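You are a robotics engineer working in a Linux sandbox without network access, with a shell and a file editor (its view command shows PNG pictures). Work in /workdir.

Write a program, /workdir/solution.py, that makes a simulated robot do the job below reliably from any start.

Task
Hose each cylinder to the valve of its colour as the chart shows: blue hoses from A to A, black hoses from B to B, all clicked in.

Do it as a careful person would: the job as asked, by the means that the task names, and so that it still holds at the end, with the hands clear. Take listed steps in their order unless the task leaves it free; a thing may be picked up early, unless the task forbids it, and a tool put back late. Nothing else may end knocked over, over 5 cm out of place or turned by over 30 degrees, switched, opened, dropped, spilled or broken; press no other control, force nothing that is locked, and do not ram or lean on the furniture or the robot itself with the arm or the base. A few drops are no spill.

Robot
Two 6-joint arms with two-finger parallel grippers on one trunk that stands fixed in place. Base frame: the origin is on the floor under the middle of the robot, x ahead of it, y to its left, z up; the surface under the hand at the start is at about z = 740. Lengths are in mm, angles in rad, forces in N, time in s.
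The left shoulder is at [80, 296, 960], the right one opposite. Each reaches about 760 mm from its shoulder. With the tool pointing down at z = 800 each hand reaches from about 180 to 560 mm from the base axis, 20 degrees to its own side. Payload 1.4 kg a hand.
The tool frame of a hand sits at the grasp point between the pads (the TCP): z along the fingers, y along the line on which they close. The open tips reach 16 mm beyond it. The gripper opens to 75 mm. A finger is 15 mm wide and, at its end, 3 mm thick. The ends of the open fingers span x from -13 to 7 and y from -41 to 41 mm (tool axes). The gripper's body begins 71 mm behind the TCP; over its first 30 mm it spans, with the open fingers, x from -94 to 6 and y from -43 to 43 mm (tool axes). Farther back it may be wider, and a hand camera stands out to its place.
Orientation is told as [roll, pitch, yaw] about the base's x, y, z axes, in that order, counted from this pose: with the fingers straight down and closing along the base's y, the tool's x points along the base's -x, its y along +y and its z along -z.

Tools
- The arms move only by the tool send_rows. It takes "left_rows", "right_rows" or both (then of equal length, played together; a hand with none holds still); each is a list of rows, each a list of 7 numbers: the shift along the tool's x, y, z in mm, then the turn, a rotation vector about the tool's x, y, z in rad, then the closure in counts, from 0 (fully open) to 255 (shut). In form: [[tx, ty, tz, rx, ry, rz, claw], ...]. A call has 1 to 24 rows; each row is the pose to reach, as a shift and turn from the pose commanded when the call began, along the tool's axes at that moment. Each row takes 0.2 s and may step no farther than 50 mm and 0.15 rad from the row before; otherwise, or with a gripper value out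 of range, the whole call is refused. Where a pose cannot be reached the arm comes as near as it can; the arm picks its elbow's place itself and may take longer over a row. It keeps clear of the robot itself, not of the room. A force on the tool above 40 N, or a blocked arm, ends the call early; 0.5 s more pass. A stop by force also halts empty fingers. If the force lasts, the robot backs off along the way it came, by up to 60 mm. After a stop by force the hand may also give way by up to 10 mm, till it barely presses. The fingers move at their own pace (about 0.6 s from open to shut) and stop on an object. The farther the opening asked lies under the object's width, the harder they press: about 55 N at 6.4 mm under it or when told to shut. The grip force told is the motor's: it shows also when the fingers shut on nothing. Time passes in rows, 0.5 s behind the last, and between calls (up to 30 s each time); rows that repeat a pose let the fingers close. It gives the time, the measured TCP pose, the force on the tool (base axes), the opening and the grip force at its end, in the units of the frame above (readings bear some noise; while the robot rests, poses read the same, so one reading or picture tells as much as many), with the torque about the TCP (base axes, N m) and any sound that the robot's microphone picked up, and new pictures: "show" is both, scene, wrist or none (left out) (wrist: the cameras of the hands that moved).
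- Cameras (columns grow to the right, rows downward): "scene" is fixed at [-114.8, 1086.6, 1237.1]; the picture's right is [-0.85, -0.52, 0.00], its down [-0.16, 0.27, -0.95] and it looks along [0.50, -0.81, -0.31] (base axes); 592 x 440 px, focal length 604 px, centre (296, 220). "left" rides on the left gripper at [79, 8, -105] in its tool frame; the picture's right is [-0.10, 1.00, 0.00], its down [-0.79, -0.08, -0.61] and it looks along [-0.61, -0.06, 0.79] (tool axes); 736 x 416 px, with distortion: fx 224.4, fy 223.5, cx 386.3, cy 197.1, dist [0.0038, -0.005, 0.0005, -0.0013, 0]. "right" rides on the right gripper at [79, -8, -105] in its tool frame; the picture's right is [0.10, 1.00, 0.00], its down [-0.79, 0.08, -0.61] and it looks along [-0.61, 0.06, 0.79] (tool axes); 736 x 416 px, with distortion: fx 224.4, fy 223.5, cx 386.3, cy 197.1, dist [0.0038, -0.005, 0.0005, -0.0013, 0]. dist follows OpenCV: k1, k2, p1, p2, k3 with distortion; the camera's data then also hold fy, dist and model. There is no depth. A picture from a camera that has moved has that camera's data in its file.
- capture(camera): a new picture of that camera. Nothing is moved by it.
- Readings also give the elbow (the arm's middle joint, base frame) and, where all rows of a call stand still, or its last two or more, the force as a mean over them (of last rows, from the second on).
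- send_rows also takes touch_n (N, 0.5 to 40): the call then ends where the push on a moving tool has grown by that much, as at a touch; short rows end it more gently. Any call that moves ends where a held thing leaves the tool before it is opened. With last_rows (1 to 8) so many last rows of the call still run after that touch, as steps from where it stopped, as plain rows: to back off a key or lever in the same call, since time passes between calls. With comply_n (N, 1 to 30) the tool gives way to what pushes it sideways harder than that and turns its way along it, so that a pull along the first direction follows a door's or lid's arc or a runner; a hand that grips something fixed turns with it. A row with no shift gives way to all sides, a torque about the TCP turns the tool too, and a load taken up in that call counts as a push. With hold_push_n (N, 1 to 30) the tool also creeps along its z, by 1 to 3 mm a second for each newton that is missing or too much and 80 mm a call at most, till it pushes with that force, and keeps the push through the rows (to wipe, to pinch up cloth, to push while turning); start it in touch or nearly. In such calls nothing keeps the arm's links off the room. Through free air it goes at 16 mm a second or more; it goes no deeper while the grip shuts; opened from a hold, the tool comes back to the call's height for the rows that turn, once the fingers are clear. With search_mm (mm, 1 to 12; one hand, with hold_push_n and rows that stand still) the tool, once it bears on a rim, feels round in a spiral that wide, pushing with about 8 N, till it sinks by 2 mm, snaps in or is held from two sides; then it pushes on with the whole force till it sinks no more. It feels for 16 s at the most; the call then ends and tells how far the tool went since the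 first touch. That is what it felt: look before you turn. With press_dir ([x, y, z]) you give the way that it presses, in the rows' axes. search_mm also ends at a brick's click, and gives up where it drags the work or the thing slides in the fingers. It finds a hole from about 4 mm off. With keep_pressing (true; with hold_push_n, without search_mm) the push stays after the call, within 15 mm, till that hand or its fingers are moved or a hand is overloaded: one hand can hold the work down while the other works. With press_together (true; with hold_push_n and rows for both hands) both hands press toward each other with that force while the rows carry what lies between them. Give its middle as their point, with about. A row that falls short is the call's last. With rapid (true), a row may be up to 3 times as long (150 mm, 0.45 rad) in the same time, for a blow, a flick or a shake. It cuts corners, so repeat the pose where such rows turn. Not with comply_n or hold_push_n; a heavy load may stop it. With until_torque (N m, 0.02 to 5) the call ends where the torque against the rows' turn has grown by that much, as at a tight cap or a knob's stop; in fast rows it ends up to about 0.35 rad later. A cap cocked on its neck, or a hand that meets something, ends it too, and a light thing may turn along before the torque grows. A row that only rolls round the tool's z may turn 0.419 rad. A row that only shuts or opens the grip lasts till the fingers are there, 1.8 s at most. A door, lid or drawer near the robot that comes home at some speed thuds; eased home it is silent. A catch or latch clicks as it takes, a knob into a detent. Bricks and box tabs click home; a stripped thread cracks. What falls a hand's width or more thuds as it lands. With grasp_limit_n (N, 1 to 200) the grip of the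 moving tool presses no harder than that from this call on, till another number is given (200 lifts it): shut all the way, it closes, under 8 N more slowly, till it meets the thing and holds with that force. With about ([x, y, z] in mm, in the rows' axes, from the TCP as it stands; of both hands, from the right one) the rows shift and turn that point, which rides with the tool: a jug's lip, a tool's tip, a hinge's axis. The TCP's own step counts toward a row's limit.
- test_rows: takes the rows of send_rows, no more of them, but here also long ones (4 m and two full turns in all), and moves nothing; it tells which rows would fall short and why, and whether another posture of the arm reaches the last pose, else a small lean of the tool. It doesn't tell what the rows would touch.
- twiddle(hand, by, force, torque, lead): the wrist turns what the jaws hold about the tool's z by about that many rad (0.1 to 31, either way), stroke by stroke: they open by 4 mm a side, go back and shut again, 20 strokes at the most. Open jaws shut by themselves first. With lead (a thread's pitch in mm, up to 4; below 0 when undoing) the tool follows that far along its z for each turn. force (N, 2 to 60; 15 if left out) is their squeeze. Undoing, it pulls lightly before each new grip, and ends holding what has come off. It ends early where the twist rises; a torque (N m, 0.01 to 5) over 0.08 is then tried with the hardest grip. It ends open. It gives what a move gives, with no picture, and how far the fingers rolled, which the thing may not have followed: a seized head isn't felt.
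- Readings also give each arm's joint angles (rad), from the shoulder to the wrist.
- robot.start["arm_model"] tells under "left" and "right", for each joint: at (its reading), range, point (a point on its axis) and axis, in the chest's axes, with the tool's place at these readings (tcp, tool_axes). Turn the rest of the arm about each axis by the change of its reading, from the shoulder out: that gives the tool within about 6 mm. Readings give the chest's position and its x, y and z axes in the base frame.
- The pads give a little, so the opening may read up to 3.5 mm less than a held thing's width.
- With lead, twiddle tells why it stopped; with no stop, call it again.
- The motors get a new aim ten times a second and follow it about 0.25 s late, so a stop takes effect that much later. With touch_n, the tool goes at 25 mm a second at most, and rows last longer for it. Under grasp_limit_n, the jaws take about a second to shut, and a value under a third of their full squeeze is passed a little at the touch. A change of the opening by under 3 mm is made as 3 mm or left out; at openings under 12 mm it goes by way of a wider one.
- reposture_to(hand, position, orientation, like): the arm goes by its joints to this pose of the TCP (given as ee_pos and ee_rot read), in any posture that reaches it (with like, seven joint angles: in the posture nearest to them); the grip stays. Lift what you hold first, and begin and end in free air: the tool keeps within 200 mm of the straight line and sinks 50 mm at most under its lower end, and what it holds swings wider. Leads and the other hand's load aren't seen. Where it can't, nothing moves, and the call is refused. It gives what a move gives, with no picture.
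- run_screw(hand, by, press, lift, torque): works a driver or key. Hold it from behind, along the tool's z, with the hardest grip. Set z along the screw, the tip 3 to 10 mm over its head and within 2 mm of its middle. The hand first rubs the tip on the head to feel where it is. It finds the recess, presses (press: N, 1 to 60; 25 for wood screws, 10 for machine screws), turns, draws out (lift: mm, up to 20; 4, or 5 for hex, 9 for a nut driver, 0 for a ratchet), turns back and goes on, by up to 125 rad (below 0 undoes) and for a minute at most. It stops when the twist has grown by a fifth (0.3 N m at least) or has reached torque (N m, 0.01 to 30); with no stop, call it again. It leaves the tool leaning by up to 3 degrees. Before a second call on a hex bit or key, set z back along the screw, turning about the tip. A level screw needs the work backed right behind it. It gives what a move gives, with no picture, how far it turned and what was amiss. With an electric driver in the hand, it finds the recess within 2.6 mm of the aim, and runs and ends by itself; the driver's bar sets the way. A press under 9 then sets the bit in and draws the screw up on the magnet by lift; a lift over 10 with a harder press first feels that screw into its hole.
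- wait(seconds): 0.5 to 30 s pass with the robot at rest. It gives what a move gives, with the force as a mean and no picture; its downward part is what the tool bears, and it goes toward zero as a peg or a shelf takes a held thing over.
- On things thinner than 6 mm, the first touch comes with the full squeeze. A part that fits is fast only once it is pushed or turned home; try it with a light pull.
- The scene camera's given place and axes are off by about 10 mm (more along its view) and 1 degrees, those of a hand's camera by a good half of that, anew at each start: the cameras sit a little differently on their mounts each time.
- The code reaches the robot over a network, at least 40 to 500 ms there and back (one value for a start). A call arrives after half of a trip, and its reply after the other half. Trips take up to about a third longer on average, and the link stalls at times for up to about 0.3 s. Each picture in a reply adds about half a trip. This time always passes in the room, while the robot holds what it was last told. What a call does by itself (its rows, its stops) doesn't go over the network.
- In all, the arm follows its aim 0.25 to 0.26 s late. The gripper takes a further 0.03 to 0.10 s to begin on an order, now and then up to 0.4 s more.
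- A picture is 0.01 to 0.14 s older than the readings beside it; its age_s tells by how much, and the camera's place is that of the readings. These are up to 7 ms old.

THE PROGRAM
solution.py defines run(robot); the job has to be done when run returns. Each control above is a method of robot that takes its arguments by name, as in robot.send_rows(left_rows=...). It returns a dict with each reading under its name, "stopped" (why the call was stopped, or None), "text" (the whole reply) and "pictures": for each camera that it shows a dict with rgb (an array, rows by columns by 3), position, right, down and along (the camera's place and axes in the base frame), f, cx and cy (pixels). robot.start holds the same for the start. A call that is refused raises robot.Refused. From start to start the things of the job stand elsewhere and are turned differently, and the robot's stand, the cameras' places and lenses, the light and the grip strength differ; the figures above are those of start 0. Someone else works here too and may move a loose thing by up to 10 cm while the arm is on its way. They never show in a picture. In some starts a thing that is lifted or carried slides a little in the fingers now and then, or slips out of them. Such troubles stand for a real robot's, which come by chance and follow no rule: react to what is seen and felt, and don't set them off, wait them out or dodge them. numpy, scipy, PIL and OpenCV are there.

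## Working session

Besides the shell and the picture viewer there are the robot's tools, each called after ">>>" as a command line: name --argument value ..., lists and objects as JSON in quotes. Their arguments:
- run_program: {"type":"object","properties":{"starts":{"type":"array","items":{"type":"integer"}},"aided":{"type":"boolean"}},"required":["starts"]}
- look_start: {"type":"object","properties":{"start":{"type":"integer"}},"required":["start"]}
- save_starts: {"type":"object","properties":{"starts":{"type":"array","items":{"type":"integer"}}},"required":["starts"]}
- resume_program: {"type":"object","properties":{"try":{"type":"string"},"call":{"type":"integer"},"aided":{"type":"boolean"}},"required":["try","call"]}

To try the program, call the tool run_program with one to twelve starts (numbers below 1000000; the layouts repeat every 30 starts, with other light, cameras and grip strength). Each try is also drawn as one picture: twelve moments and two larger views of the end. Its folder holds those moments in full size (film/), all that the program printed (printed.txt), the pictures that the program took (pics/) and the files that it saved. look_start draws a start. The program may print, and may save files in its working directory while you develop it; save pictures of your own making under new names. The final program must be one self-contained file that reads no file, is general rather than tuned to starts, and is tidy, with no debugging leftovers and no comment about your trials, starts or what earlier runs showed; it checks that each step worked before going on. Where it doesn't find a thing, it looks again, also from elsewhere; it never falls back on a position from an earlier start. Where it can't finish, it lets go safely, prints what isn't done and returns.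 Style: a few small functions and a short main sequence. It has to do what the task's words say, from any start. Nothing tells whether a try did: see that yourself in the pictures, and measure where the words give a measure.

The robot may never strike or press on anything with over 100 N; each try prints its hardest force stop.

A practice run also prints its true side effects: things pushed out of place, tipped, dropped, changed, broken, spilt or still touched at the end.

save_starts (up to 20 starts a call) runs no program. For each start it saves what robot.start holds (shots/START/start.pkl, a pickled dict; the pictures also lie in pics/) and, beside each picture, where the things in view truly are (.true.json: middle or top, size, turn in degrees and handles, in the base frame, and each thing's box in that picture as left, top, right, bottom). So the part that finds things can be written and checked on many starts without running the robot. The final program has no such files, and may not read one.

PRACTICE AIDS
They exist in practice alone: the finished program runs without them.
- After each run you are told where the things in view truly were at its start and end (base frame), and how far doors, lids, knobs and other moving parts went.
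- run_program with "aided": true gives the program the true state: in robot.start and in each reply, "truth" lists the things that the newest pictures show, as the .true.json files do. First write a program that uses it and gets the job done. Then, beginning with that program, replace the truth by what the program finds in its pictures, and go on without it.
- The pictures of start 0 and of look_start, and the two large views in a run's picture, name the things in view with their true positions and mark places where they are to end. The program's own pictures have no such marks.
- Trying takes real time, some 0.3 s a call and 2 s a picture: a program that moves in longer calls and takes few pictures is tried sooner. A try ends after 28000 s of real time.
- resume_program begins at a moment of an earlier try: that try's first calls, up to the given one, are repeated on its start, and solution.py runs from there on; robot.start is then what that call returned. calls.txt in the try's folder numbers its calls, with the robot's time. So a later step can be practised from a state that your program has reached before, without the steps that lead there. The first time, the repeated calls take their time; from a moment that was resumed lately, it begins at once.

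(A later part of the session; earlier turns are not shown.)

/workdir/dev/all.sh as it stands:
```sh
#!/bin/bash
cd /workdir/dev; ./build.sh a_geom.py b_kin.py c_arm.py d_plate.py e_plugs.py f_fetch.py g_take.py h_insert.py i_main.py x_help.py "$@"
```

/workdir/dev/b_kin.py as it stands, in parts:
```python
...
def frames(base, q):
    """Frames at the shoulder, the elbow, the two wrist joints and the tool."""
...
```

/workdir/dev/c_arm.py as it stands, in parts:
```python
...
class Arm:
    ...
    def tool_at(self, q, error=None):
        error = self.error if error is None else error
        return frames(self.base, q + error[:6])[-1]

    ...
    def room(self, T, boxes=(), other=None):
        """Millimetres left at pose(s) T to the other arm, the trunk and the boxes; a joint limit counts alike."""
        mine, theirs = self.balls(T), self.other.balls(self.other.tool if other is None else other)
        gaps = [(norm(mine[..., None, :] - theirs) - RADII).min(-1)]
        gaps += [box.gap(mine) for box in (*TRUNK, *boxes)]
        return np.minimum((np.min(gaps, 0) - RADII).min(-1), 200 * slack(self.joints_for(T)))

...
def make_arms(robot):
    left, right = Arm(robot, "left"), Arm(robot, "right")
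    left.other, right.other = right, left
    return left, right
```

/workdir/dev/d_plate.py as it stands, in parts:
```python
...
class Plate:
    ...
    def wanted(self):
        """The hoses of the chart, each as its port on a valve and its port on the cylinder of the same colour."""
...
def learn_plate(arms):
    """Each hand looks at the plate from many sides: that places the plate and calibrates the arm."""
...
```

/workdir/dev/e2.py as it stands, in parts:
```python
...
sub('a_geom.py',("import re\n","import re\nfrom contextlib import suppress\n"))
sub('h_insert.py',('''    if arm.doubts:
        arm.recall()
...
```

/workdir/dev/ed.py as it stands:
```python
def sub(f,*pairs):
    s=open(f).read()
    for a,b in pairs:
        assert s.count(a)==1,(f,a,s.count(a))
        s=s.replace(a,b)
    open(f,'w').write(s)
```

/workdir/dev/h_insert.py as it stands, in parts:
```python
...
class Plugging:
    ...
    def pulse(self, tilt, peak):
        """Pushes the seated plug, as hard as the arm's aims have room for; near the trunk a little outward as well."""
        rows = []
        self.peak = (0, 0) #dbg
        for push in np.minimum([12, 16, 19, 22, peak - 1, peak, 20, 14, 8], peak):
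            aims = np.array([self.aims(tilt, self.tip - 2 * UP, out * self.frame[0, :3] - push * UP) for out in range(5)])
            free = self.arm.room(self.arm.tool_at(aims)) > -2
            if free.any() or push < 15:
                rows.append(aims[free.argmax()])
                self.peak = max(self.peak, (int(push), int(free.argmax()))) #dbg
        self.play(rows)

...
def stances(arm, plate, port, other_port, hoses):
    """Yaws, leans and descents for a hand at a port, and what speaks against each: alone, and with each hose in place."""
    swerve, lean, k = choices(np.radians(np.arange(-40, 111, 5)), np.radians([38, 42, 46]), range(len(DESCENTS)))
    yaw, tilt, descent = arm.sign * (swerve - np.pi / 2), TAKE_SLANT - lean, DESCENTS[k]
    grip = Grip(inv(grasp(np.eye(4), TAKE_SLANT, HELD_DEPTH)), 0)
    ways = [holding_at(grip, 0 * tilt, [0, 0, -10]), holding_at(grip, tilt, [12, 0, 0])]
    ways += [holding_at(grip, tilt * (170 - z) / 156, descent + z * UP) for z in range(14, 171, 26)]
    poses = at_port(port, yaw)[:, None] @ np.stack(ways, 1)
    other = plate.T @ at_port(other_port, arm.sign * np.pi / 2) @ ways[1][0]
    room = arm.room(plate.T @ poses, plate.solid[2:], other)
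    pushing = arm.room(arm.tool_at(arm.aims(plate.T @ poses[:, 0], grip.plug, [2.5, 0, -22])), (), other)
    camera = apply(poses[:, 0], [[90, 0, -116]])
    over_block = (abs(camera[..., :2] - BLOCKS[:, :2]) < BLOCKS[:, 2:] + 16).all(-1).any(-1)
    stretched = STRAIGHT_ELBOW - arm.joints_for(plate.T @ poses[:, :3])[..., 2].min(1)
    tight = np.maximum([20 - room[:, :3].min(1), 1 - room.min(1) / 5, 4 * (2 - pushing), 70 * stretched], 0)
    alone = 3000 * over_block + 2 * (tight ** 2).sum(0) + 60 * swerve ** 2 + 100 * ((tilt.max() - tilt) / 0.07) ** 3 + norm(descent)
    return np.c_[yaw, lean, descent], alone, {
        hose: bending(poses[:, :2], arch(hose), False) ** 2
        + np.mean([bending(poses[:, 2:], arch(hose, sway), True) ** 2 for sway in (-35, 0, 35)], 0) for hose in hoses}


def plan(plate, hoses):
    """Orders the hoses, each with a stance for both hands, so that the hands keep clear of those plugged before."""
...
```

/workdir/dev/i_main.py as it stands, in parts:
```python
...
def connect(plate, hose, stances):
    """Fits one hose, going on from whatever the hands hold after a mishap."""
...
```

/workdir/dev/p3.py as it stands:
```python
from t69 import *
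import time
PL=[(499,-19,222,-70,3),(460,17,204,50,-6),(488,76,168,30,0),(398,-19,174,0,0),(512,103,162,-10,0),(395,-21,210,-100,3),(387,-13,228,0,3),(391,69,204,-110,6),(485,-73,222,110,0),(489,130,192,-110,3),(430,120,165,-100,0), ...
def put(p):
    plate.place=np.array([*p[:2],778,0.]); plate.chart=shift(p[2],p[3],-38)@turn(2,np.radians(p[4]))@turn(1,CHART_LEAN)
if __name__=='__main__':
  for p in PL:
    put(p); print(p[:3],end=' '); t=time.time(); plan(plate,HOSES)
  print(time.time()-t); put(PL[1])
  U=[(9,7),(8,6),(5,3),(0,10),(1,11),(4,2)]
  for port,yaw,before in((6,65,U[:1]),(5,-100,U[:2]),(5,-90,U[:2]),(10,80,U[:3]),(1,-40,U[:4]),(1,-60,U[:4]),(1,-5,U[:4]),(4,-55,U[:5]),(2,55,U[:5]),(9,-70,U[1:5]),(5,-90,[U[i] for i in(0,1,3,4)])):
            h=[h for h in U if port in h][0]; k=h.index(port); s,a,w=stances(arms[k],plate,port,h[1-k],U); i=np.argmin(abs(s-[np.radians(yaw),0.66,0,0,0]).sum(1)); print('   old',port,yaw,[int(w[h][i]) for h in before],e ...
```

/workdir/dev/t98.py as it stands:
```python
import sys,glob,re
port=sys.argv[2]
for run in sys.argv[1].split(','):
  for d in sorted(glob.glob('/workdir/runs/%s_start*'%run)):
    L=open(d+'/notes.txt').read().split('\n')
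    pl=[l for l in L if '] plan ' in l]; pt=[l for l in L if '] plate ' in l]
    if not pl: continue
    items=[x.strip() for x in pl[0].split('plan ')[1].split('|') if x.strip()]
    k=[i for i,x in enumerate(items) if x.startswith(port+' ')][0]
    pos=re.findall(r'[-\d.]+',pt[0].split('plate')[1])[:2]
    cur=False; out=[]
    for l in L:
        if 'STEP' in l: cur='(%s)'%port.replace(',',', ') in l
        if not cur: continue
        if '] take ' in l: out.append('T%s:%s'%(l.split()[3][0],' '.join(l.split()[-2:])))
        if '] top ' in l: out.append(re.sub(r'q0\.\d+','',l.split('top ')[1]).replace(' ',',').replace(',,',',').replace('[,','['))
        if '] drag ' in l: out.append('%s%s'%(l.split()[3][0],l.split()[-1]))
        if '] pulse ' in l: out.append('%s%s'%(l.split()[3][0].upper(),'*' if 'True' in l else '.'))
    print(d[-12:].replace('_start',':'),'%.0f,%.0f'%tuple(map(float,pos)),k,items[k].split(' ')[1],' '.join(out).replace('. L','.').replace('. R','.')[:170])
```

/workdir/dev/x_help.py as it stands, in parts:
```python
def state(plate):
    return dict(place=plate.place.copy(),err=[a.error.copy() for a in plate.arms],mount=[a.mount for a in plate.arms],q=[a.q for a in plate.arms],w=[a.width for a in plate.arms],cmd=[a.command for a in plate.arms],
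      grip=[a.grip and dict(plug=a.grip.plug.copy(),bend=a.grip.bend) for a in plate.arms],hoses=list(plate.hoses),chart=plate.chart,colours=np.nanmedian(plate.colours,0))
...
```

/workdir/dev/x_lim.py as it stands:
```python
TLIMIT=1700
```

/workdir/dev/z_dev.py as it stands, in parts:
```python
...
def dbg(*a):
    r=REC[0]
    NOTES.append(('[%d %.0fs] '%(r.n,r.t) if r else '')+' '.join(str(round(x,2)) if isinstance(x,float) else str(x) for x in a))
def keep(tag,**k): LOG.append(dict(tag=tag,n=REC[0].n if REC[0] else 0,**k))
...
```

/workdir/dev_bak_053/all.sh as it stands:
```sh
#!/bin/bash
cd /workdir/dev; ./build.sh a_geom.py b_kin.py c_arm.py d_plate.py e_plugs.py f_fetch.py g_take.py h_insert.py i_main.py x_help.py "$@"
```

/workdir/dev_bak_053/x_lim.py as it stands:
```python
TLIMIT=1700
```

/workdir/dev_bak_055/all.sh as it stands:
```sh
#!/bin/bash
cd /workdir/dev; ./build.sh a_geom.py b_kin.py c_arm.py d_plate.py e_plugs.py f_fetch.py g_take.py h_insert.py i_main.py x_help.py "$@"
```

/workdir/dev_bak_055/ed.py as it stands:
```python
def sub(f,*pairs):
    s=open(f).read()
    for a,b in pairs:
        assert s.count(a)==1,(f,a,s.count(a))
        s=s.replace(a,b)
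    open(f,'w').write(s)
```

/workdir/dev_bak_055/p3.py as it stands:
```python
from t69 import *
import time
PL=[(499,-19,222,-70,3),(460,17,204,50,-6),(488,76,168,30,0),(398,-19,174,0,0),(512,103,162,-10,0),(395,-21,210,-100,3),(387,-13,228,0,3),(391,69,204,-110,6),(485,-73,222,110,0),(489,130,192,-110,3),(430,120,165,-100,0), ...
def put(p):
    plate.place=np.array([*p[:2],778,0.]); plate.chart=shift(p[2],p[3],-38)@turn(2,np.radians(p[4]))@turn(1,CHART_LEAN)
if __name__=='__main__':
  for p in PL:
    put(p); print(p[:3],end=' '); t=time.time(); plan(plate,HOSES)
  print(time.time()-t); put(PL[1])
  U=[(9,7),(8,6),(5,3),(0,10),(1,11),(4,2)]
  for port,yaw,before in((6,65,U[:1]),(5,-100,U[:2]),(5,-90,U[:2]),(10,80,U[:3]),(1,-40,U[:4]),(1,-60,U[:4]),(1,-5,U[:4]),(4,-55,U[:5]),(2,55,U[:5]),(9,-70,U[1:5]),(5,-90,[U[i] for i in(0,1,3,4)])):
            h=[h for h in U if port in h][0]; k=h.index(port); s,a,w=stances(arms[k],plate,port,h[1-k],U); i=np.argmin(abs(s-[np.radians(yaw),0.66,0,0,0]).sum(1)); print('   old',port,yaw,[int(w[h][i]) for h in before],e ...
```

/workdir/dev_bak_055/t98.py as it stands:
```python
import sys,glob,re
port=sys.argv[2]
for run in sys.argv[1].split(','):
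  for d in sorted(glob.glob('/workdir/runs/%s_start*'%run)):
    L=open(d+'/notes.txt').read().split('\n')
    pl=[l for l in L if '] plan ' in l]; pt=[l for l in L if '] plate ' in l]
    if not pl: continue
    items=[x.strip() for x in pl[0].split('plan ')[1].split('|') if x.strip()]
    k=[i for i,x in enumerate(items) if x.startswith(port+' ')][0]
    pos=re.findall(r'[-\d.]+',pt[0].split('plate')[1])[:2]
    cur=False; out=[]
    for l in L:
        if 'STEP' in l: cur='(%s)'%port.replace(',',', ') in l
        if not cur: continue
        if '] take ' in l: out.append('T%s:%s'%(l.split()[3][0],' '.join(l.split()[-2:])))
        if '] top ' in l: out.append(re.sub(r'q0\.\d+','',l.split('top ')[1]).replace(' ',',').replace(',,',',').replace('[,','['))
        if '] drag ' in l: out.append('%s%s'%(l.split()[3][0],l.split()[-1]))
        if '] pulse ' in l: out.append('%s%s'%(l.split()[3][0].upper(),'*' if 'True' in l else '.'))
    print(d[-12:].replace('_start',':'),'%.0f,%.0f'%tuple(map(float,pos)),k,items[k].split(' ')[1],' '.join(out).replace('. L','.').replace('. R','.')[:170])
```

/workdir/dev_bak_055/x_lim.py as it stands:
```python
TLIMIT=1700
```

```bash
cd /workdir/dev; python3 t98.py 052,053,055 1,11 | cut -c1-200; cat restore.py e_res.py | head -40
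```

```text
052:102 490,131 3 223@-35[-30,-30]/1@80 Tl:] 13.4 [-3.8,0.,],[-1.,-1.7] l4.7 r6.3 L* R*
052:105 494,-18 4 223@-35[-30,-30]/1@80 Tl:] 12.9 [-1.,,0.5],[0.2,-2.5] l4.8 r4.8 L.* R*
052:109 498,-23 4 223@-35[-30,-30]/1@80 Tl:] 13.3 [-2.5,0.4],[-1.,-2.2] l4.7 r4.2 L.* R*
052:113 485,-73 4 223@-35[-30,-30]/1@80 
/052:68 391,69 5 620@-65*[-30,-30]/1@80 Tl:] 11.8 [-2.,,0.5],[2.,-0.5] l-0.1 l2.9 r6.3 L.... l3.4 L.... l1.0 l0.9 l1.0 l0.4 Tl:] 11.8 [-2.5,0.2],[2.,-0.5] l4.5 r5.5 L...* R*
/052:71 387,-13 4 959@-70[-30,-30]/1@80 Tl:] 13.1 [-2.8,-0.9],[-1.7,-2.2] l2.3 l2.5 l3.0 r0.6 r3.9 L.. l2.8 L.. l2.4 l3.1 L.. Tl:0.01] 12.1 [-1.,-0.4],[-1.7,-2.2] l3.9 r4.1 L.... l3.6 L.... l5.6 L....
/052:74 396,-21 5 620@-65*[-30,-30]/1@80 
/052:81 512,104 3 223@-35[-30,-30]/1@80 Tl:] 0.0 Tl:0.01] 0.2 Tl:] 5.1 Tl:] 4.6 Tl:] 12.1 [-0.2,-0.5],[0.,-2.5] l6.5 r6.6 L* R*
/052:92 398,-19 5 620@-65*[-30,-30]/1@80 Tl:0.01] 11.9 [-0.,,0.2],[-1.2,-1.2] l4.9 r3.8 L.* R*
/052:95 488,76 4 223@-35[-30,-30]/1@80 Tl:0.01] 13.6 [0.2,1.,],[0.,-1.5] l5.3 r5.5 L* R*
/052:96 460,17 4 234@-40[-30,-30]/1@80 Tl:] 11.8 [-1.5,0.5],[-1.,-2.2] l6.6 r6.1 L* R*
/052:99 499,-18 4 223@-35[-30,-30]/1@80 Tl:] 13.5 [-1.,,0.4],[0.5,-2.,] l4.4 r5.7 L.* R*
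053:113 485,-73 4 223@-35[-30,-30]/1@80 Tl:] 11.9 [-2.5,1.7],[-0.8,-3.,] l6.8 r5.7 L....* R*
053:120 495,28 4 223@-35[-30,-30]/1@80 Tl:] 13.7 [-2.8,0.4],[-2.2,-1.,] l5.9 r4.9 L* R*
053:121 450,-34 5 294@-40[-30,-30]/1@80 Tl:0.01] 11.7 [-0.,,0.9],[-1.2,-2.,] l1.7 l33.5 l1.1 l4.3 r5.3 L..* R*
053:123 457,-13 4 324@-50[-30,-30]/1@80 Tl:] 13.4 [-1.8,0.4],[0.,-1.5] l1.5 l1.0 l0.6 l1.2 l0.7 Tl:] 13.4 [-1.5,0.,],[0.,-1.5] l5.1 r5.4 L....... l5.5 L....... l-6.0 l-1.0 l0.4 l2.8 L.. Tl:] 13.4 [-1.
053:124 495,17 4 223@-35[-30,-30]/1@80 Tl:] 13.7 [-1.,,1.2],[-0.8,-2.2] l5.2 r5.8 L.* R*
053:127 404,-14 5 614@-65*[-30,-30]/1@80 
053:130 398,-26 5 614@-65*[-30,-30]/1@80 Tl:] 11.8 [-0.8,0.7],[-2.8,-2.,] l6.4 r4.6 L....* R*
053:133 492,18 4 223@-35[-30,-30]/1@80 Tl:] 13.3 [-1.8,0.5],[-1.2,-1.,] l4.5 r6.3 L..* R*
053:136 413,69 5 572@-60*[-30,-30]/1@80 
053:137 490,29 4 223@-35[-30,-30]/1@80 Tl:] 13.4 [-1.5,-0.7],[-0.8,-1.2] l5.1 r5.7 L* R*
/053:71 387,-13 4 959@-70[-30,-30]/1@80 
/053:92 397,-20 5 614@-65*[-30,-30]/1@80 Tl:0.01] 11.9 [-1.7,0.2],[-1.2,-1.,] l5.0 r5.5 L....* R*
055:123 457,-13 5 382@-50[-30,-30]/1@80 Tl:0.0 13.4 [-1.5,0.8],[-1.5,-1.7] l5.9 r5.6 L* R*
055:127 403,-15 5 614@-65*[-30,-30]/1@80 Tl:1.0 13.6 [-3.,,0.8],[0.,-0.7] l1.0 l1.3 l2.2 l3.3 r5.8 L.. l0.6 l2.8 L.. l2.1 l3.4 L.. Tl:1.0 11.9 [-2.5,0.1],[0.,-1.] l4.1 r5.4 L....... l3.4 L....... l4.4
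055:138 449,86 4 324@-50[-30,-30]/1@80 Tl:0.0 13.7 [-3.,-0.6],[-3.,-0.7] l7.1 r5.3 L* R*
055:140 395,-23 5 712@-65*[-30,-30]/1@80 
055:141 511,105 3 223@-35[-30,-30]/1@80 Tl:0.0 13.3 [1.7,-0.9],[-0.7,-1.2] l6.5 r6.5 L* R*
055:142 459,66 4 324@-50[-30,-30]/1@80 
055:144 387,77 5 694@-65*[-30,-30]/1@80 Tl:1.0 13.2 [-2.5,-0.1],[0.2,-1.,] l1.1 l1.2 l1.0 l0.6 l1.7 Tl:1.0 13.5 [-3.2,-0.1],[0.2,-1.,] l3.2 r6.1 L.. l1.0 l1.7 l10.5 l2.6 l1.0 l12.0 L....... Tl:1.0 11.
055:145 496,-75 4 223@-35[-30,-30]/1@80 Tl:1.0 11.9 [1.3,0.6],[0.5,-1.5] l5.0 r6.9 L...* R*
055:146 444,118 4 324@-50[-30,-30]/1@80 
055:147 445,-21 5 382@-50[-30,-30]/1@80 Tl:0.5 13.8 [-1.,,0.8],[-0.2,-1.,] l5.1 r5.9 L* R*
055:148 496,66 4 223@-35[-30,-30]/1@80 Tl:0.0 13.3 [-2.5,0.,],[-0.,-2.] l5.4 r8.0 L.* R*
055:149 503,-42 4 223@-35[-30,-30]/1@80 Tl:0.0 13.3 [0.5,0.4],[1.5,-2.,] l4.2 r7.0 L* R*
# usage: restore.py RUN CALL  -> x_state.py with the last state kept up to that call
from view import *
d,n=sys.argv[1],int(sys.argv[2]); L=load(d)
rec=[r for r in L if 'st' in r and r['n']<=n][-1]; st=rec['st']
G={}; exec(open('a_geom.py').read(),G)
for r in L:
    if r.get('call')=='send_rows' and rec['n']<r['n']<=n:
        for i,s in enumerate(('left','right')):
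            if s+'_rows' in r['kw']: st['cmd'][i]=st['cmd'][i]@G['twist'](r['kw'][s+'_rows'][-1])
def lit(v):
    if isinstance(v,np.ndarray): return 'np.array(%r)'%v.tolist()
    if isinstance(v,(list,tuple)): return '['+','.join(map(lit,v))+']'
    if isinstance(v,dict): return '{'+','.join('%r:%s'%(k,lit(x)) for k,x in v.items())+'}'
    if isinstance(v,np.generic): return repr(v.item())
    return repr(v)
claw={}
for r in L:
    if r.get('call')=='send_rows' and r['n']<=n:
        for s in('left','right'):
            if s+'_rows' in r['kw']: claw[s]=r['kw'][s+'_rows'][-1][6]
open('x_state.py','w').write('ST=%s\nCLAW=%r\n'%(lit(st),claw)+'''
def restore(robot):
    robot.start=dict(robot.wait(seconds=0.5),arm_model=MODEL); robot.start['pictures']={s:robot.capture(camera=s)['pictures'][s] for s in('left','right')}
    arms=make_arms(robot); plate=Plate(arms); plate.place=ST['place']
    for a,e,m in zip(arms,ST['err'],ST['mount']):
        a.error=e; a.mount=m; a.claw=CLAW[a.side]
    plate.chart=ST.get('chart',plate.chart)
    plate.colours=[ST['colours']]; plate.rms=0
    for a,c in zip(arms,ST.get('cmd',[])): a.command=c
    for a,g in zip(arms,ST.get('grip',[])): a.grip=g and Grip(g['plug'],g['bend'])
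    plate.hoses=[tuple(h) for h in ST['hoses']]
    return plate
''')


def run(robot):
    plate = restore(robot)
    finish(plate, [s for s in plan(plate, plate.wanted()) if s[0] not in plate.hoses])
```

```bash
cd /workdir/dev; python3 - <<'E'
from ed import sub
sub('h_insert.py',
("grip.plug, [2.5, 0, -22])), (), other)","grip.plug, [5, 0, -22])), (), other)"),
("[20 - room[:, :3].min(1), 1 - room.min(1) / 5, 4 * (2 - pushing), 70 * stretched]","[([12, 20, 20] - room[:, :3]).max(1), 1 - room.min(1) / 5, -4 * pushing, 70 * stretched]"),
("for out in range(5)])","for out in range(7)])"),
("free = self.arm.room(self.arm.tool_at(aims)) > -2","free = self.arm.room(frames(self.arm.base, aims)[-1]) > -2"),
)
E
python3 p3.py 2>&1 | head -12
```

```text
(499, -19, 222) plan 9,7 0@-85/0@90 | 8,6 11@-65/294@55[-30,30] | 5,3 112@-80[-30,-30]/0@90 | 0,10 0@-90/325@80[-30,-30] | 1,11 223@-35[-30,-30]/1@80 | 4,2 86@-55[-30,30]/318@35[-30,30] |
(460, 17, 204) plan 9,7 0@-90/0@90 | 8,6 11@-65/294@55[-30,30] | 5,3 112@-80[-30,-30]/0@90 | 0,10 0@-90/305@80[0,-32] | 1,11 223@-35[-30,-30]/1@80 | 4,2 86@-55[-30,30]/318@35[-30,30] |
(488, 76, 168) plan 9,7 0@-90/0@90 | 8,6 11@-65/294@55[-30,30] | 5,3 112@-80[-30,-30]/0@90 | 0,10 0@-90/506@80*[-30,-30] | 1,11 223@-35[-30,-30]/1@80 | 4,2 86@-55[-30,30]/318@35[-30,30] |
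(398, -19, 174) plan 9,7 0@-90/0@90 | 8,6 11@-65/294@55[-30,30] | 5,3 112@-80[-30,-30]/0@90 | 0,10 0@-90/305@80[0,-32] | 1,11 429@-55[-30,-30]/1@80 | 4,2 86@-55[-30,30]/355@55[-30,30] |
(512, 103, 162) plan 0,10 0@-90/556@20* | 9,7 43@-65[0,32]/0@90 | 8,6 11@-65/309@55[-30,30] | 5,3 626@-85*[-45,0]/0@90 | 1,11 223@-35[-30,-30]/7@70 | 4,2 86@-55[-30,30]/318@35[-30,30] |
(395, -21, 210) plan 9,7 0@-90/0@90 | 8,6 11@-65/294@55[-30,30] | 5,3 112@-80[-30,-30]/0@90 | 0,10 0@-90/305@80[0,-32] | 1,11 429@-55[-30,-30]/1@80 | 4,2 86@-55[-30,30]/355@55[-30,30] |
(387, -13, 228) plan 9,7 0@-90/0@90 | 8,6 11@-65/294@55[-30,30] | 5,3 112@-80[-30,-30]/0@90 | 4,2 42@-55/295@60[-30,30] | 0,10 23@-90/305@80[0,-32] | 1,11 572@-60*[-30,-30]/1@80 |
(391, 69, 204) plan 9,7 0@-90/0@90 | 8,6 11@-65/294@55[-30,30] | 5,3 112@-80[-30,-30]/0@90 | 0,10 0@-90/305@80[0,-32] | 1,11 429@-55[-30,-30]/1@80 | 4,2 86@-55[-30,30]/355@55[-30,30] |
(485, -73, 222) plan 9,7 0@-85/0@90 | 8,6 11@-65/294@55[-30,30] | 5,3 112@-80[-30,-30]/0@90 | 0,10 0@-90/305@80[0,-32] | 1,11 223@-35[-30,-30]/1@80 | 4,2 86@-55[-30,30]/318@35[-30,30] |
(489, 130, 192) plan 0,10 0@-85/631@20* | 9,7 43@-65[0,32]/0@90 | 8,6 11@-65/309@55[-30,30] | 1,11 223@-35[-30,-30]/1@80 | 5,3 626@-85*[-45,0]/0@90 | 4,2 86@-55[-30,30]/318@35[-30,30] |
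(430, 120, 165) plan 9,7 0@-90/0@90 | 8,6 11@-65/294@55[-30,30] | 5,3 112@-80[-30,-30]/0@90 | 0,10 0@-90/325@80[-30,-30] | 1,11 234@-40[-30,-30]/1@80 | 4,2 86@-55[-30,30]/318@35[-30,30] |
(430, -70, 165) plan 9,7 0@-90/0@90 | 8,6 11@-65/294@55[-30,30] | 5,3 112@-80[-30,-30]/0@90 | 4,2 42@-55/294@55[-30,30] | 0,10 23@-90/305@80[0,-32] | 1,11 280@-35[-30,-30]/1@80 |
```

```bash
cd /workdir/dev; cat > e_two.py <<'E'


def run(robot):
    plate = learn_plate(make_arms(robot))
    steps = plan(plate, plate.wanted())
    keep('cal', st=state(plate)); dbg('plate', plate.place, plate.rms, len(plate.sightings))
    for hose, stances in steps:
        if hose in ((0, 10), (1, 11)):
            connect(plate, hose, stances)
            dbg('DONE', hose, hose in plate.hoses)
TLIMIT=700
E
./all.sh x_lim.py e_two.py
```

```text
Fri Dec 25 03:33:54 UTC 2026
```

>>> run_program --starts '[152,157,158,160,161,164,166,170,174,151,153,176]' --aided true

```text
start 152: the program ran to its end; ended at 982 s after 626 calls; force stops 0; side effects: air black hose1 a is still touched; picture: runs/056_start152/film.png
truly, at the start (base frame, mm): blue air hose middle [237.0, 303.0, 744.0]; blue hose plug middle [238.0, 199.0, 746.0], turned 18.0 degrees; blue hose plug middle [297.0, 218.0, 746.0], turned 18.0 degrees; blue air hose middle [401.0, 349.0, 744.0]; blue hose plug middle [366.0, 252.0, 746.0], turned -3.0 degrees; blue hose plug middle [428.0, 249.0, 746.0], turned -3.0 degrees; blue air hose middle [547.0, 326.0, 744.0]; blue hose plug middle [520.0, 227.0, 746.0], turned 2.0 degrees; blue hose plug middle [582.0, 229.0, 746.0], turned 2.0 degrees; black air hose middle [238.0, -300.0, 744.0]; black hose plug middle [237.0, -196.0, 746.0], turned -17.0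 degrees; black hose plug middle [296.0, -214.0, 747.0], turned -17.0 degrees; black air hose middle [345.0, -395.0, 744.0]; black hose plug middle [293.0, -306.0, 746.0], turned 13.0 degrees; black hose plug middle [354.0, -292.0, 746.0], turned 13.0 degrees; black air hose middle [473.0, -432.0, 744.0]
truly, at the end (base frame, mm): blue air hose middle [400.0, 22.0, 879.0]; blue hose plug middle [456.0, -44.0, 788.0], turned 159.0 degrees; blue hose plug middle [345.0, 94.0, 788.0], turned 175.0 degrees; blue air hose middle [401.0, 349.0, 744.0]; blue hose plug middle [366.0, 252.0, 746.0], turned -3.0 degrees; blue hose plug middle [428.0, 249.0, 746.0], turned -3.0 degrees; blue air hose middle [547.0, 326.0, 744.0]; blue hose plug middle [520.0, 227.0, 746.0], turned 2.0 degrees; blue hose plug middle [582.0, 229.0, 746.0], turned 2.0 degrees; black air hose middle [238.0, -300.0, 744.0]; black hose plug middle [237.0, -196.0, 746.0], turned -17.0 degrees; black hose plug middle [296.0, -214.0, 747.0], turned -17.0 degrees; black air hose middle [226.0, -17.0, 988.0]; black hose plug middle [293.0, -58.0, 980.0], turned 171.0 degrees; black hose plug middle [238.0, -32.0, 849.0], turned 157.0 degrees; black air hose middle [473.0, -432.0, 744.0]
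TimeoutError

start 157: the program ran to its end; ended at 482 s after 299 calls; force stops 0; side effects: none; picture: runs/056_start157/film.png
truly, at the start (base frame, mm): blue air hose middle [241.0, 350.0, 744.0]; blue hose plug middle [239.0, 247.0, 746.0], turned 17.0 degrees; blue hose plug middle [299.0, 265.0, 746.0], turned 17.0 degrees; blue air hose middle [419.0, 368.0, 744.0]; blue hose plug middle [375.0, 275.0, 746.0], turned -7.0 degrees; blue hose plug middle [437.0, 267.0, 746.0], turned -7.0 degrees; blue air hose middle [546.0, 250.0, 744.0]; blue hose plug middle [554.0, 148.0, 746.0], turned 22.0 degrees; blue hose plug middle [612.0, 171.0, 746.0], turned 22.0 degrees; black air hose middle [229.0, -262.0, 744.0]; black hose plug middle [203.0, -162.0, 746.0], turned -3.0 degrees; black hose plug middle [265.0, -165.0, 746.0], turned -3.0 degrees; black air hose middle [434.0, -414.0, 746.0]; black hose plug middle [378.0, -325.0, 747.0], turned 18.0 degrees; black hose plug middle [422.0, -319.0, 747.0], turned 26.0 degrees; black air hose middle [457.0, -353.0, 750.0]
truly, at the end (base frame, mm): blue air hose middle [241.0, 350.0, 744.0]; blue hose plug middle [239.0, 247.0, 746.0], turned 17.0 degrees; blue hose plug middle [299.0, 265.0, 746.0], turned 17.0 degrees; blue air hose middle [400.0, 25.0, 872.0]; blue hose plug middle [346.0, 95.0, 788.0], turned -176.0 degrees; blue hose plug middle [455.0, -44.0, 788.0], turned 164.0 degrees; blue air hose middle [546.0, 250.0, 744.0]; blue hose plug middle [554.0, 148.0, 746.0], turned 22.0 degrees; blue hose plug middle [612.0, 171.0, 746.0], turned 22.0 degrees; black air hose middle [395.0, -47.0, 869.0]; black hose plug middle [344.0, 42.0, 787.0], turned -149.0 degrees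; black hose plug middle [456.0, -139.0, 787.0], turned 168.0 degrees; black air hose middle [434.0, -414.0, 746.0]; black hose plug middle [378.0, -325.0, 747.0], turned 18.0 degrees; black hose plug middle [422.0, -319.0, 747.0], turned 26.0 degrees; black air hose middle [457.0, -353.0, 750.0]

start 158: the program ran to its end; ended at 719 s after 462 calls; force stops 0; side effects: air black hose0 a is still touched; air black hose0 is still touched; picture: runs/056_start158/film.png
truly, at the start (base frame, mm): blue air hose middle [349.0, 483.0, 744.0]; blue hose plug middle [334.0, 381.0, 746.0], turned 9.0 degrees; blue hose plug middle [395.0, 391.0, 746.0], turned 9.0 degrees; blue air hose middle [365.0, 388.0, 747.0]; blue hose plug middle [336.0, 289.0, 746.0], turned 6.0 degrees; blue hose plug middle [398.0, 295.0, 746.0], turned 5.0 degrees; blue air hose middle [623.0, 399.0, 744.0]; blue hose plug middle [561.0, 317.0, 746.0], turned -19.0 degrees; blue hose plug middle [620.0, 296.0, 746.0], turned -19.0 degrees; black air hose middle [244.0, -184.0, 744.0]; black hose plug middle [229.0, -81.0, 746.0], turned -10.0 degrees; black hose plug middle [291.0, -92.0, 746.0], turned -9.0 degrees; black air hose middle [404.0, -313.0, 744.0]; black hose plug middle [361.0, -219.0, 746.0], turned 7.0 degrees; black hose plug middle [423.0, -211.0, 746.0], turned 7.0 degrees; black air hose middle [497.0, -273.0, 744.0]
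truly, at the end (base frame, mm): blue air hose middle [352.0, 481.0, 744.0]; blue hose plug middle [349.0, 379.0, 746.0], turned 14.0 degrees; blue hose plug middle [395.0, 391.0, 746.0], turned 8.0 degrees; blue air hose middle [367.0, 389.0, 746.0]; blue hose plug middle [335.0, 291.0, 746.0], turned 4.0 degrees; blue hose plug middle [398.0, 295.0, 746.0], turned 3.0 degrees; blue air hose middle [395.0, 122.0, 869.0]; blue hose plug middle [345.0, 194.0, 788.0], turned 176.0 degrees; blue hose plug middle [455.0, 56.0, 788.0], turned 145.0 degrees; black air hose middle [225.0, -14.0, 942.0]; black hose plug middle [301.0, -36.0, 935.0], turned 179.0 degrees; black hose plug middle [233.0, -19.0, 799.0], turned 172.0 degrees; black air hose middle [404.0, -313.0, 744.0]; black hose plug middle [361.0, -219.0, 746.0], turned 7.0 degrees; black hose plug middle [423.0, -211.0, 746.0], turned 7.0 degrees; black air hose middle [497.0, -273.0, 744.0]
TimeoutError

start 160: the program ran to its end; ended at 948 s after 646 calls; force stops 0; side effects: air black hose1 a is still touched; picture: runs/056_start160/film.png
truly, at the start (base frame, mm): blue air hose middle [322.0, 320.0, 744.0]; blue hose plug middle [266.0, 234.0, 746.0], turned -15.0 degrees; blue hose plug middle [325.0, 217.0, 746.0], turned -15.0 degrees; blue air hose middle [419.0, 368.0, 744.0]; blue hose plug middle [365.0, 281.0, 746.0], turned -14.0 degrees; blue hose plug middle [425.0, 265.0, 746.0], turned -14.0 degrees; blue air hose middle [586.0, 302.0, 744.0]; blue hose plug middle [510.0, 232.0, 746.0], turned -30.0 degrees; blue hose plug middle [563.0, 201.0, 746.0], turned -30.0 degrees; black air hose middle [226.0, -376.0, 744.0]; black hose plug middle [247.0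, -275.0, 746.0], turned -29.0 degrees; black hose plug middle [301.0, -306.0, 746.0], turned -29.0 degrees; black air hose middle [358.0, -360.0, 744.0]; black hose plug middle [377.0, -258.0, 746.0], turned -28.0 degrees; black hose plug middle [431.0, -287.0, 746.0], turned -28.0 degrees; black air hose middle [479.0, -379.0, 744.0]
truly, at the end (base frame, mm): blue air hose middle [395.0, 22.0, 872.0]; blue hose plug middle [345.0, 94.0, 788.0], turned -172.0 degrees; blue hose plug middle [455.0, -44.0, 788.0], turned 157.0 degrees; blue air hose middle [442.0, 382.0, 744.0]; blue hose plug middle [365.0, 321.0, 746.0], turned -28.0 degrees; blue hose plug middle [424.0, 270.0, 746.0], turned -22.0 degrees; blue air hose middle [586.0, 302.0, 744.0]; blue hose plug middle [510.0, 232.0, 746.0], turned -30.0 degrees; blue hose plug middle [563.0, 201.0, 746.0], turned -30.0 degrees; black air hose middle [226.0, -376.0, 744.0]; black hose plug middle [247.0, -275.0, 746.0], turned -29.0 degrees; black hose plug middle [301.0, -306.0, 746.0], turned -29.0 degrees; black air hose middle [227.0, -25.0, 986.0]; black hose plug middle [297.0, -58.0, 975.0], turned 179.0 degrees; black hose plug middle [238.0, -40.0, 849.0], turned 165.0 degrees; black air hose middle [479.0, -379.0, 744.0]
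TimeoutError

start 161: the program ran to its end; ended at 510 s after 356 calls; force stops 0; side effects: none; picture: runs/056_start161/film.png
truly, at the start (base frame, mm): blue air hose middle [327.0, 316.0, 745.0]; blue hose plug middle [247.0, 258.0, 746.0], turned -37.0 degrees; blue hose plug middle [280.0, 226.0, 746.0], turned -44.0 degrees; blue air hose middle [372.0, 308.0, 745.0]; blue hose plug middle [354.0, 209.0, 747.0], turned 8.0 degrees; blue hose plug middle [413.0, 211.0, 746.0], turned 8.0 degrees; blue air hose middle [562.0, 287.0, 744.0]; blue hose plug middle [502.0, 202.0, 746.0], turned -17.0 degrees; blue hose plug middle [562.0, 184.0, 746.0], turned -18.0 degrees; black air hose middle [237.0, -344.0, 744.0]; black hose plug middle [203.0, -245.0, 746.0], turned 2.0 degrees; black hose plug middle [265.0, -246.0, 746.0], turned 2.0 degrees; black air hose middle [290.0, -329.0, 750.0]; black hose plug middle [372.0, -277.0, 748.0], turned 134.0 degrees; black hose plug middle [378.0, -299.0, 747.0], turned 97.0 degrees; black air hose middle [507.0, -396.0, 744.0]
truly, at the end (base frame, mm): blue air hose middle [327.0, 316.0, 745.0]; blue hose plug middle [247.0, 258.0, 746.0], turned -37.0 degrees; blue hose plug middle [280.0, 226.0, 746.0], turned -44.0 degrees; blue air hose middle [372.0, 308.0, 745.0]; blue hose plug middle [354.0, 209.0, 747.0], turned 8.0 degrees; blue hose plug middle [413.0, 211.0, 746.0], turned 8.0 degrees; blue air hose middle [399.0, 25.0, 870.0]; blue hose plug middle [346.0, 95.0, 788.0], turned -175.0 degrees; blue hose plug middle [456.0, -44.0, 788.0], turned 142.0 degrees; black air hose middle [398.0, -49.0, 868.0]; black hose plug middle [344.0, 42.0, 788.0], turned 179.0 degrees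; black hose plug middle [456.0, -139.0, 787.0], turned 166.0 degrees; black air hose middle [309.0, -361.0, 749.0]; black hose plug middle [367.0, -284.0, 748.0], turned 156.0 degrees; black hose plug middle [379.0, -302.0, 747.0], turned 116.0 degrees; black air hose middle [525.0, -260.0, 744.0]

start 164: the program ran to its end; ended at 724 s after 534 calls; force stops 0; side effects: none; picture: runs/056_start164/film.png
truly, at the start (base frame, mm): blue air hose middle [239.0, 360.0, 746.0]; blue hose plug middle [206.0, 273.0, 748.0], turned 148.0 degrees; blue hose plug middle [231.0, 264.0, 747.0], turned -174.0 degrees; blue air hose middle [332.0, 320.0, 744.0]; blue hose plug middle [348.0, 218.0, 746.0], turned 27.0 degrees; blue hose plug middle [404.0, 246.0, 746.0], turned 26.0 degrees; blue air hose middle [472.0, 364.0, 744.0]; blue hose plug middle [448.0, 264.0, 746.0], turned 4.0 degrees; blue hose plug middle [510.0, 268.0, 746.0], turned 4.0 degrees; black air hose middle [256.0, -409.0, 746.0]; black hose plug middle [232.0, -310.0, 747.0], turned -4.0 degrees; black hose plug middle [290.0, -312.0, 747.0], turned -3.0 degrees; black air hose middle [279.0, -331.0, 744.0]; black hose plug middle [282.0, -227.0, 746.0], turned -19.0 degrees; black hose plug middle [341.0, -248.0, 746.0], turned -19.0 degrees; black air hose middle [483.0, -336.0, 744.0]
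truly, at the end (base frame, mm): blue air hose middle [239.0, 360.0, 746.0]; blue hose plug middle [206.0, 273.0, 748.0], turned 148.0 degrees; blue hose plug middle [231.0, 264.0, 747.0], turned -174.0 degrees; blue air hose middle [400.0, 23.0, 879.0]; blue hose plug middle [456.0, -44.0, 788.0], turned 159.0 degrees; blue hose plug middle [345.0, 94.0, 788.0], turned 178.0 degrees; black air hose middle [336.0, -498.0, 744.0]; black hose plug middle [317.0, -390.0, 746.0], turned -12.0 degrees; black hose plug middle [424.0, -424.0, 746.0], turned -30.0 degrees; black air hose middle [279.0, -331.0, 744.0]; black hose plug middle [282.0, -227.0, 746.0], turned -19.0 degrees; black hose plug middle [341.0, -248.0, 746.0], turned -19.0 degrees; black air hose middle [232.0, -328.0, 761.0]; black hose plug middle [296.0, -236.0, 747.0], turned 152.0 degrees; black hose plug middle [250.0, -276.0, 749.0], turned 128.0 degrees; red towel middle [311.0, 833.0, 756.0], its own corners [[301.0, 810.0, 741.0], [339.0, 750.0, 752.0], [342.0, 780.0, 756.0], [258.0, 950.0, 741.0]], 30% lying open
TimeoutError

start 166: the program ran to its end; ended at 711 s after 433 calls; force stops 0; side effects: none; picture: runs/056_start166/film.png
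truly, at the start (base frame, mm): blue air hose middle [292.0, 435.0, 744.0]; blue hose plug middle [248.0, 342.0, 746.0], turned -8.0 degrees; blue hose plug middle [309.0, 333.0, 746.0], turned -8.0 degrees; blue air hose middle [376.0, 422.0, 744.0]; blue hose plug middle [349.0, 323.0, 746.0], turned 2.0 degrees; blue hose plug middle [411.0, 325.0, 746.0], turned 2.0 degrees; blue air hose middle [488.0, 452.0, 744.0]; blue hose plug middle [447.0, 357.0, 746.0], turned -6.0 degrees; blue hose plug middle [509.0, 351.0, 746.0], turned -6.0 degrees; black air hose middle [267.0, -255.0, 745.0]; black hose plug middle [200.0, -177.0, 747.0], turned 25.0 degrees; black hose plug middle [243.0, -160.0, 746.0], turned 32.0 degrees; black air hose middle [298.0, -241.0, 747.0]; black hose plug middle [322.0, -148.0, 747.0], turned -30.0 degrees; black hose plug middle [349.0, -153.0, 747.0], turned -16.0 degrees; black air hose middle [545.0, -276.0, 744.0]
truly, at the end (base frame, mm): blue air hose middle [292.0, 435.0, 744.0]; blue hose plug middle [248.0, 342.0, 746.0], turned -8.0 degrees; blue hose plug middle [309.0, 333.0, 746.0], turned -8.0 degrees; blue air hose middle [376.0, 422.0, 744.0]; blue hose plug middle [349.0, 323.0, 746.0], turned 2.0 degrees; blue hose plug middle [411.0, 325.0, 746.0], turned 2.0 degrees; blue air hose middle [395.0, 122.0, 872.0]; blue hose plug middle [455.0, 56.0, 788.0], turned 163.0 degrees; black air hose middle [394.0, -427.0, 745.0]; black hose plug middle [359.0, -334.0, 747.0], turned -146.0 degrees; black hose plug middle [346.0, -346.0, 747.0], turned -166.0 degrees; black air hose middle [249.0, -173.0, 744.0]; black hose plug middle [289.0, -262.0, 747.0], turned 173.0 degrees; black hose plug middle [215.0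, -279.0, 746.0], turned 179.0 degrees; black air hose middle [545.0, -276.0, 744.0]; black hose plug middle [561.0, -174.0, 746.0], turned -26.0 degrees
TimeoutError

start 170: the program ran to its end; ended at 851 s after 576 calls; force stops 0; side effects: air black hose2 b is still touched; picture: runs/056_start170/film.png
truly, at the start (base frame, mm): blue air hose middle [303.0, 255.0, 744.0]; blue hose plug middle [237.0, 176.0, 746.0], turned -22.0 degrees; blue hose plug middle [294.0, 153.0, 747.0], turned -22.0 degrees; blue air hose middle [404.0, 314.0, 744.0]; blue hose plug middle [360.0, 220.0, 746.0], turned -8.0 degrees; blue hose plug middle [421.0, 212.0, 746.0], turned -8.0 degrees; blue air hose middle [496.0, 337.0, 744.0]; blue hose plug middle [499.0, 233.0, 746.0], turned 19.0 degrees; blue hose plug middle [558.0, 254.0, 746.0], turned 19.0 degrees; black air hose middle [240.0, -313.0, 744.0]; black hose plug middle [231.0, -210.0, 746.0], turned -12.0 degrees; black hose plug middle [292.0, -223.0, 746.0], turned -12.0 degrees; black air hose middle [371.0, -400.0, 744.0]; black hose plug middle [308.0, -317.0, 746.0], turned 20.0 degrees; black hose plug middle [367.0, -297.0, 746.0], turned 20.0 degrees; black air hose middle [496.0, -339.0, 744.0]
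truly, at the end (base frame, mm): blue air hose middle [395.0, 23.0, 872.0]; blue hose plug middle [345.0, 94.0, 788.0], turned -174.0 degrees; blue hose plug middle [455.0, -44.0, 788.0], turned 162.0 degrees; blue air hose middle [404.0, 314.0, 744.0]; blue hose plug middle [360.0, 220.0, 746.0], turned -8.0 degrees; blue hose plug middle [421.0, 212.0, 746.0], turned -8.0 degrees; blue air hose middle [496.0, 337.0, 744.0]; blue hose plug middle [499.0, 233.0, 746.0], turned 19.0 degrees; blue hose plug middle [558.0, 254.0, 746.0], turned 19.0 degrees; black air hose middle [240.0, -313.0, 744.0]; black hose plug middle [231.0, -210.0, 746.0], turned -12.0 degrees; black hose plug middle [292.0, -223.0, 746.0], turned -12.0 degrees; black air hose middle [371.0, -400.0, 744.0]; black hose plug middle [308.0, -317.0, 746.0], turned 20.0 degrees; black hose plug middle [367.0, -297.0, 746.0], turned 20.0 degrees; black air hose middle [253.0, 15.0, 993.0]
TimeoutError

start 174: the program ran to its end; ended at 384 s after 284 calls; force stops 0; side effects: none; picture: runs/056_start174/film.png
truly, at the start (base frame, mm): blue air hose middle [225.0, 390.0, 744.0]; blue hose plug middle [180.0, 298.0, 746.0], turned -9.0 degrees; blue hose plug middle [241.0, 288.0, 746.0], turned -9.0 degrees; blue air hose middle [448.0, 398.0, 744.0]; blue hose plug middle [372.0, 328.0, 746.0], turned -30.0 degrees; blue hose plug middle [426.0, 297.0, 746.0], turned -30.0 degrees; blue air hose middle [552.0, 393.0, 744.0]; blue hose plug middle [476.0, 323.0, 746.0], turned -30.0 degrees; blue hose plug middle [530.0, 293.0, 746.0], turned -30.0 degrees; black air hose middle [231.0, -225.0, 744.0]; black hose plug middle [212.0, -123.0, 746.0], turned -7.0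 degrees; black hose plug middle [273.0, -131.0, 746.0], turned -7.0 degrees; black air hose middle [355.0, -309.0, 744.0]; black hose plug middle [305.0, -219.0, 746.0], turned 11.0 degrees; black hose plug middle [366.0, -206.0, 746.0], turned 11.0 degrees; black air hose middle [470.0, -332.0, 744.0]
truly, at the end (base frame, mm): blue air hose middle [225.0, 390.0, 744.0]; blue hose plug middle [180.0, 298.0, 746.0], turned -9.0 degrees; blue hose plug middle [241.0, 288.0, 746.0], turned -9.0 degrees; blue air hose middle [395.0, 124.0, 870.0]; blue hose plug middle [345.0, 195.0, 788.0], turned -176.0 degrees; blue hose plug middle [456.0, 56.0, 788.0], turned 143.0 degrees; blue air hose middle [552.0, 393.0, 744.0]; blue hose plug middle [476.0, 323.0, 746.0], turned -30.0 degrees; blue hose plug middle [530.0, 293.0, 746.0], turned -30.0 degrees; black air hose middle [231.0, -225.0, 744.0]; black hose plug middle [212.0, -123.0, 746.0], turned -7.0 degrees; black hose plug middle [273.0, -131.0, 746.0], turned -7.0 degrees; black air hose middle [397.0, 50.0, 871.0]; black hose plug middle [456.0, -39.0, 788.0], turned 168.0 degrees; black hose plug middle [344.0, 142.0, 787.0], turned -136.0 degrees; black air hose middle [470.0, -332.0, 744.0]

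start 151: the program ran to its end; ended at 415 s after 295 calls; force stops 0; side effects: none; picture: runs/056_start151/film.png
truly, at the start (base frame, mm): blue air hose middle [343.0, 220.0, 750.0]; blue hose plug middle [282.0, 140.0, 746.0], turned -20.0 degrees; blue hose plug middle [340.0, 119.0, 747.0], turned -20.0 degrees; blue air hose middle [340.0, 312.0, 744.0]; blue hose plug middle [338.0, 209.0, 746.0], turned 17.0 degrees; blue hose plug middle [398.0, 227.0, 746.0], turned 17.0 degrees; blue air hose middle [576.0, 342.0, 744.0]; blue hose plug middle [550.0, 242.0, 746.0], turned 3.0 degrees; blue hose plug middle [612.0, 246.0, 746.0], turned 3.0 degrees; black air hose middle [249.0, -225.0, 744.0]; black hose plug middle [287.0, -129.0, 746.0], turned -39.0 degrees; black hose plug middle [335.0, -168.0, 746.0], turned -39.0 degrees; black air hose middle [412.0, -395.0, 744.0]; black hose plug middle [405.0, -292.0, 746.0], turned -14.0 degrees; black hose plug middle [465.0, -306.0, 746.0], turned -14.0 degrees; black air hose middle [520.0, -432.0, 744.0]
truly, at the end (base frame, mm): blue air hose middle [343.0, 220.0, 750.0]; blue hose plug middle [282.0, 140.0, 746.0], turned -20.0 degrees; blue hose plug middle [340.0, 119.0, 747.0], turned -20.0 degrees; blue air hose middle [340.0, 312.0, 744.0]; blue hose plug middle [338.0, 209.0, 746.0], turned 17.0 degrees; blue hose plug middle [398.0, 227.0, 746.0], turned 17.0 degrees; blue air hose middle [449.0, 22.0, 872.0]; blue hose plug middle [394.0, 94.0, 787.0], turned -179.0 degrees; blue hose plug middle [506.0, -45.0, 787.0], turned 175.0 degrees; black air hose middle [249.0, -225.0, 744.0]; black hose plug middle [287.0, -129.0, 746.0], turned -39.0 degrees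; black hose plug middle [335.0, -168.0, 746.0], turned -39.0 degrees; black air hose middle [447.0, -52.0, 871.0]; black hose plug middle [506.0, -140.0, 787.0], turned 168.0 degrees; black hose plug middle [395.0, 42.0, 788.0], turned -131.0 degrees; black air hose middle [520.0, -432.0, 744.0]

start 153: the program ran to its end; ended at 433 s after 302 calls; force stops 0; side effects: none; picture: runs/056_start153/film.png
truly, at the start (base frame, mm): blue air hose middle [322.0, 179.0, 744.0]; blue hose plug middle [257.0, 100.0, 746.0], turned -24.0 degrees; blue hose plug middle [314.0, 75.0, 746.0], turned -24.0 degrees; blue air hose middle [473.0, 321.0, 744.0]; blue hose plug middle [408.0, 245.0, 746.0], turned -27.0 degrees; blue hose plug middle [463.0, 216.0, 746.0], turned -27.0 degrees; blue air hose middle [563.0, 377.0, 744.0]; blue hose plug middle [504.0, 292.0, 746.0], turned -17.0 degrees; blue hose plug middle [563.0, 273.0, 746.0], turned -17.0 degrees; black air hose middle [308.0, -332.0, 744.0]; black hose plug middle [267.0, -238.0, 746.0], turned 6.0 degrees; black hose plug middle [328.0, -231.0, 746.0], turned 6.0 degrees; black air hose middle [461.0, -418.0, 744.0]; black hose plug middle [423.0, -322.0, 746.0], turned 4.0 degrees; black hose plug middle [485.0, -317.0, 746.0], turned 4.0 degrees; black air hose middle [614.0, -383.0, 744.0]
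truly, at the end (base frame, mm): blue air hose middle [454.0, 27.0, 874.0]; blue hose plug middle [394.0, 94.0, 787.0], turned -175.0 degrees; blue hose plug middle [506.0, -44.0, 788.0], turned -163.0 degrees; blue air hose middle [473.0, 321.0, 744.0]; blue hose plug middle [408.0, 245.0, 746.0], turned -27.0 degrees; blue hose plug middle [463.0, 216.0, 746.0], turned -27.0 degrees; blue air hose middle [563.0, 377.0, 744.0]; blue hose plug middle [504.0, 292.0, 746.0], turned -17.0 degrees; blue hose plug middle [563.0, 273.0, 746.0], turned -17.0 degrees; black air hose middle [447.0, -52.0, 871.0]; black hose plug middle [506.0, -140.0, 787.0], turned 168.0 degrees; black hose plug middle [395.0, 42.0, 788.0], turned -130.0 degrees; black air hose middle [461.0, -418.0, 744.0]; black hose plug middle [423.0, -322.0, 746.0], turned 4.0 degrees; black hose plug middle [485.0, -317.0, 746.0], turned 4.0 degrees; black air hose middle [614.0, -383.0, 744.0]

start 176: the program ran to its end; ended at 421 s after 314 calls; force stops 0; side effects: none; picture: runs/056_start176/film.png
truly, at the start (base frame, mm): blue air hose middle [310.0, 399.0, 751.0]; blue hose plug middle [257.0, 313.0, 746.0], turned -15.0 degrees; blue hose plug middle [317.0, 297.0, 747.0], turned -15.0 degrees; blue air hose middle [330.0, 476.0, 744.0]; blue hose plug middle [345.0, 374.0, 746.0], turned 26.0 degrees; blue hose plug middle [401.0, 401.0, 746.0], turned 26.0 degrees; blue air hose middle [556.0, 496.0, 744.0]; blue hose plug middle [522.0, 399.0, 746.0], turned -2.0 degrees; blue hose plug middle [584.0, 397.0, 746.0], turned -2.0 degrees; black air hose middle [323.0, -129.0, 747.0]; black hose plug middle [252.0, -57.0, 746.0], turned 30.0 degrees;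 black hose plug middle [306.0, -26.0, 746.0], turned 30.0 degrees; black air hose middle [372.0, -215.0, 744.0]; black hose plug middle [369.0, -112.0, 746.0], turned -16.0 degrees; black hose plug middle [429.0, -129.0, 746.0], turned -16.0 degrees; black air hose middle [491.0, -281.0, 744.0]
truly, at the end (base frame, mm): blue air hose middle [305.0, 296.0, 745.0]; blue hose plug middle [241.0, 205.0, 747.0], turned -18.0 degrees; blue hose plug middle [337.0, 196.0, 747.0], turned -8.0 degrees; blue air hose middle [450.0, 174.0, 873.0]; blue hose plug middle [394.0, 245.0, 787.0], turned -172.0 degrees; blue hose plug middle [506.0, 106.0, 788.0], turned -173.0 degrees; blue air hose middle [556.0, 496.0, 744.0]; blue hose plug middle [522.0, 399.0, 746.0], turned -2.0 degrees; blue hose plug middle [584.0, 397.0, 746.0], turned -2.0 degrees; black air hose middle [323.0, -129.0, 747.0]; black hose plug middle [252.0, -57.0, 746.0], turned 30.0 degrees; black hose plug middle [306.0, -26.0, 746.0], turned 30.0 degrees; black air hose middle [372.0, -215.0, 744.0]; black hose plug middle [369.0, -112.0, 746.0], turned -16.0 degrees; black hose plug middle [429.0, -129.0, 746.0], turned -16.0 degrees; black air hose middle [444.0, 103.0, 869.0]
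```

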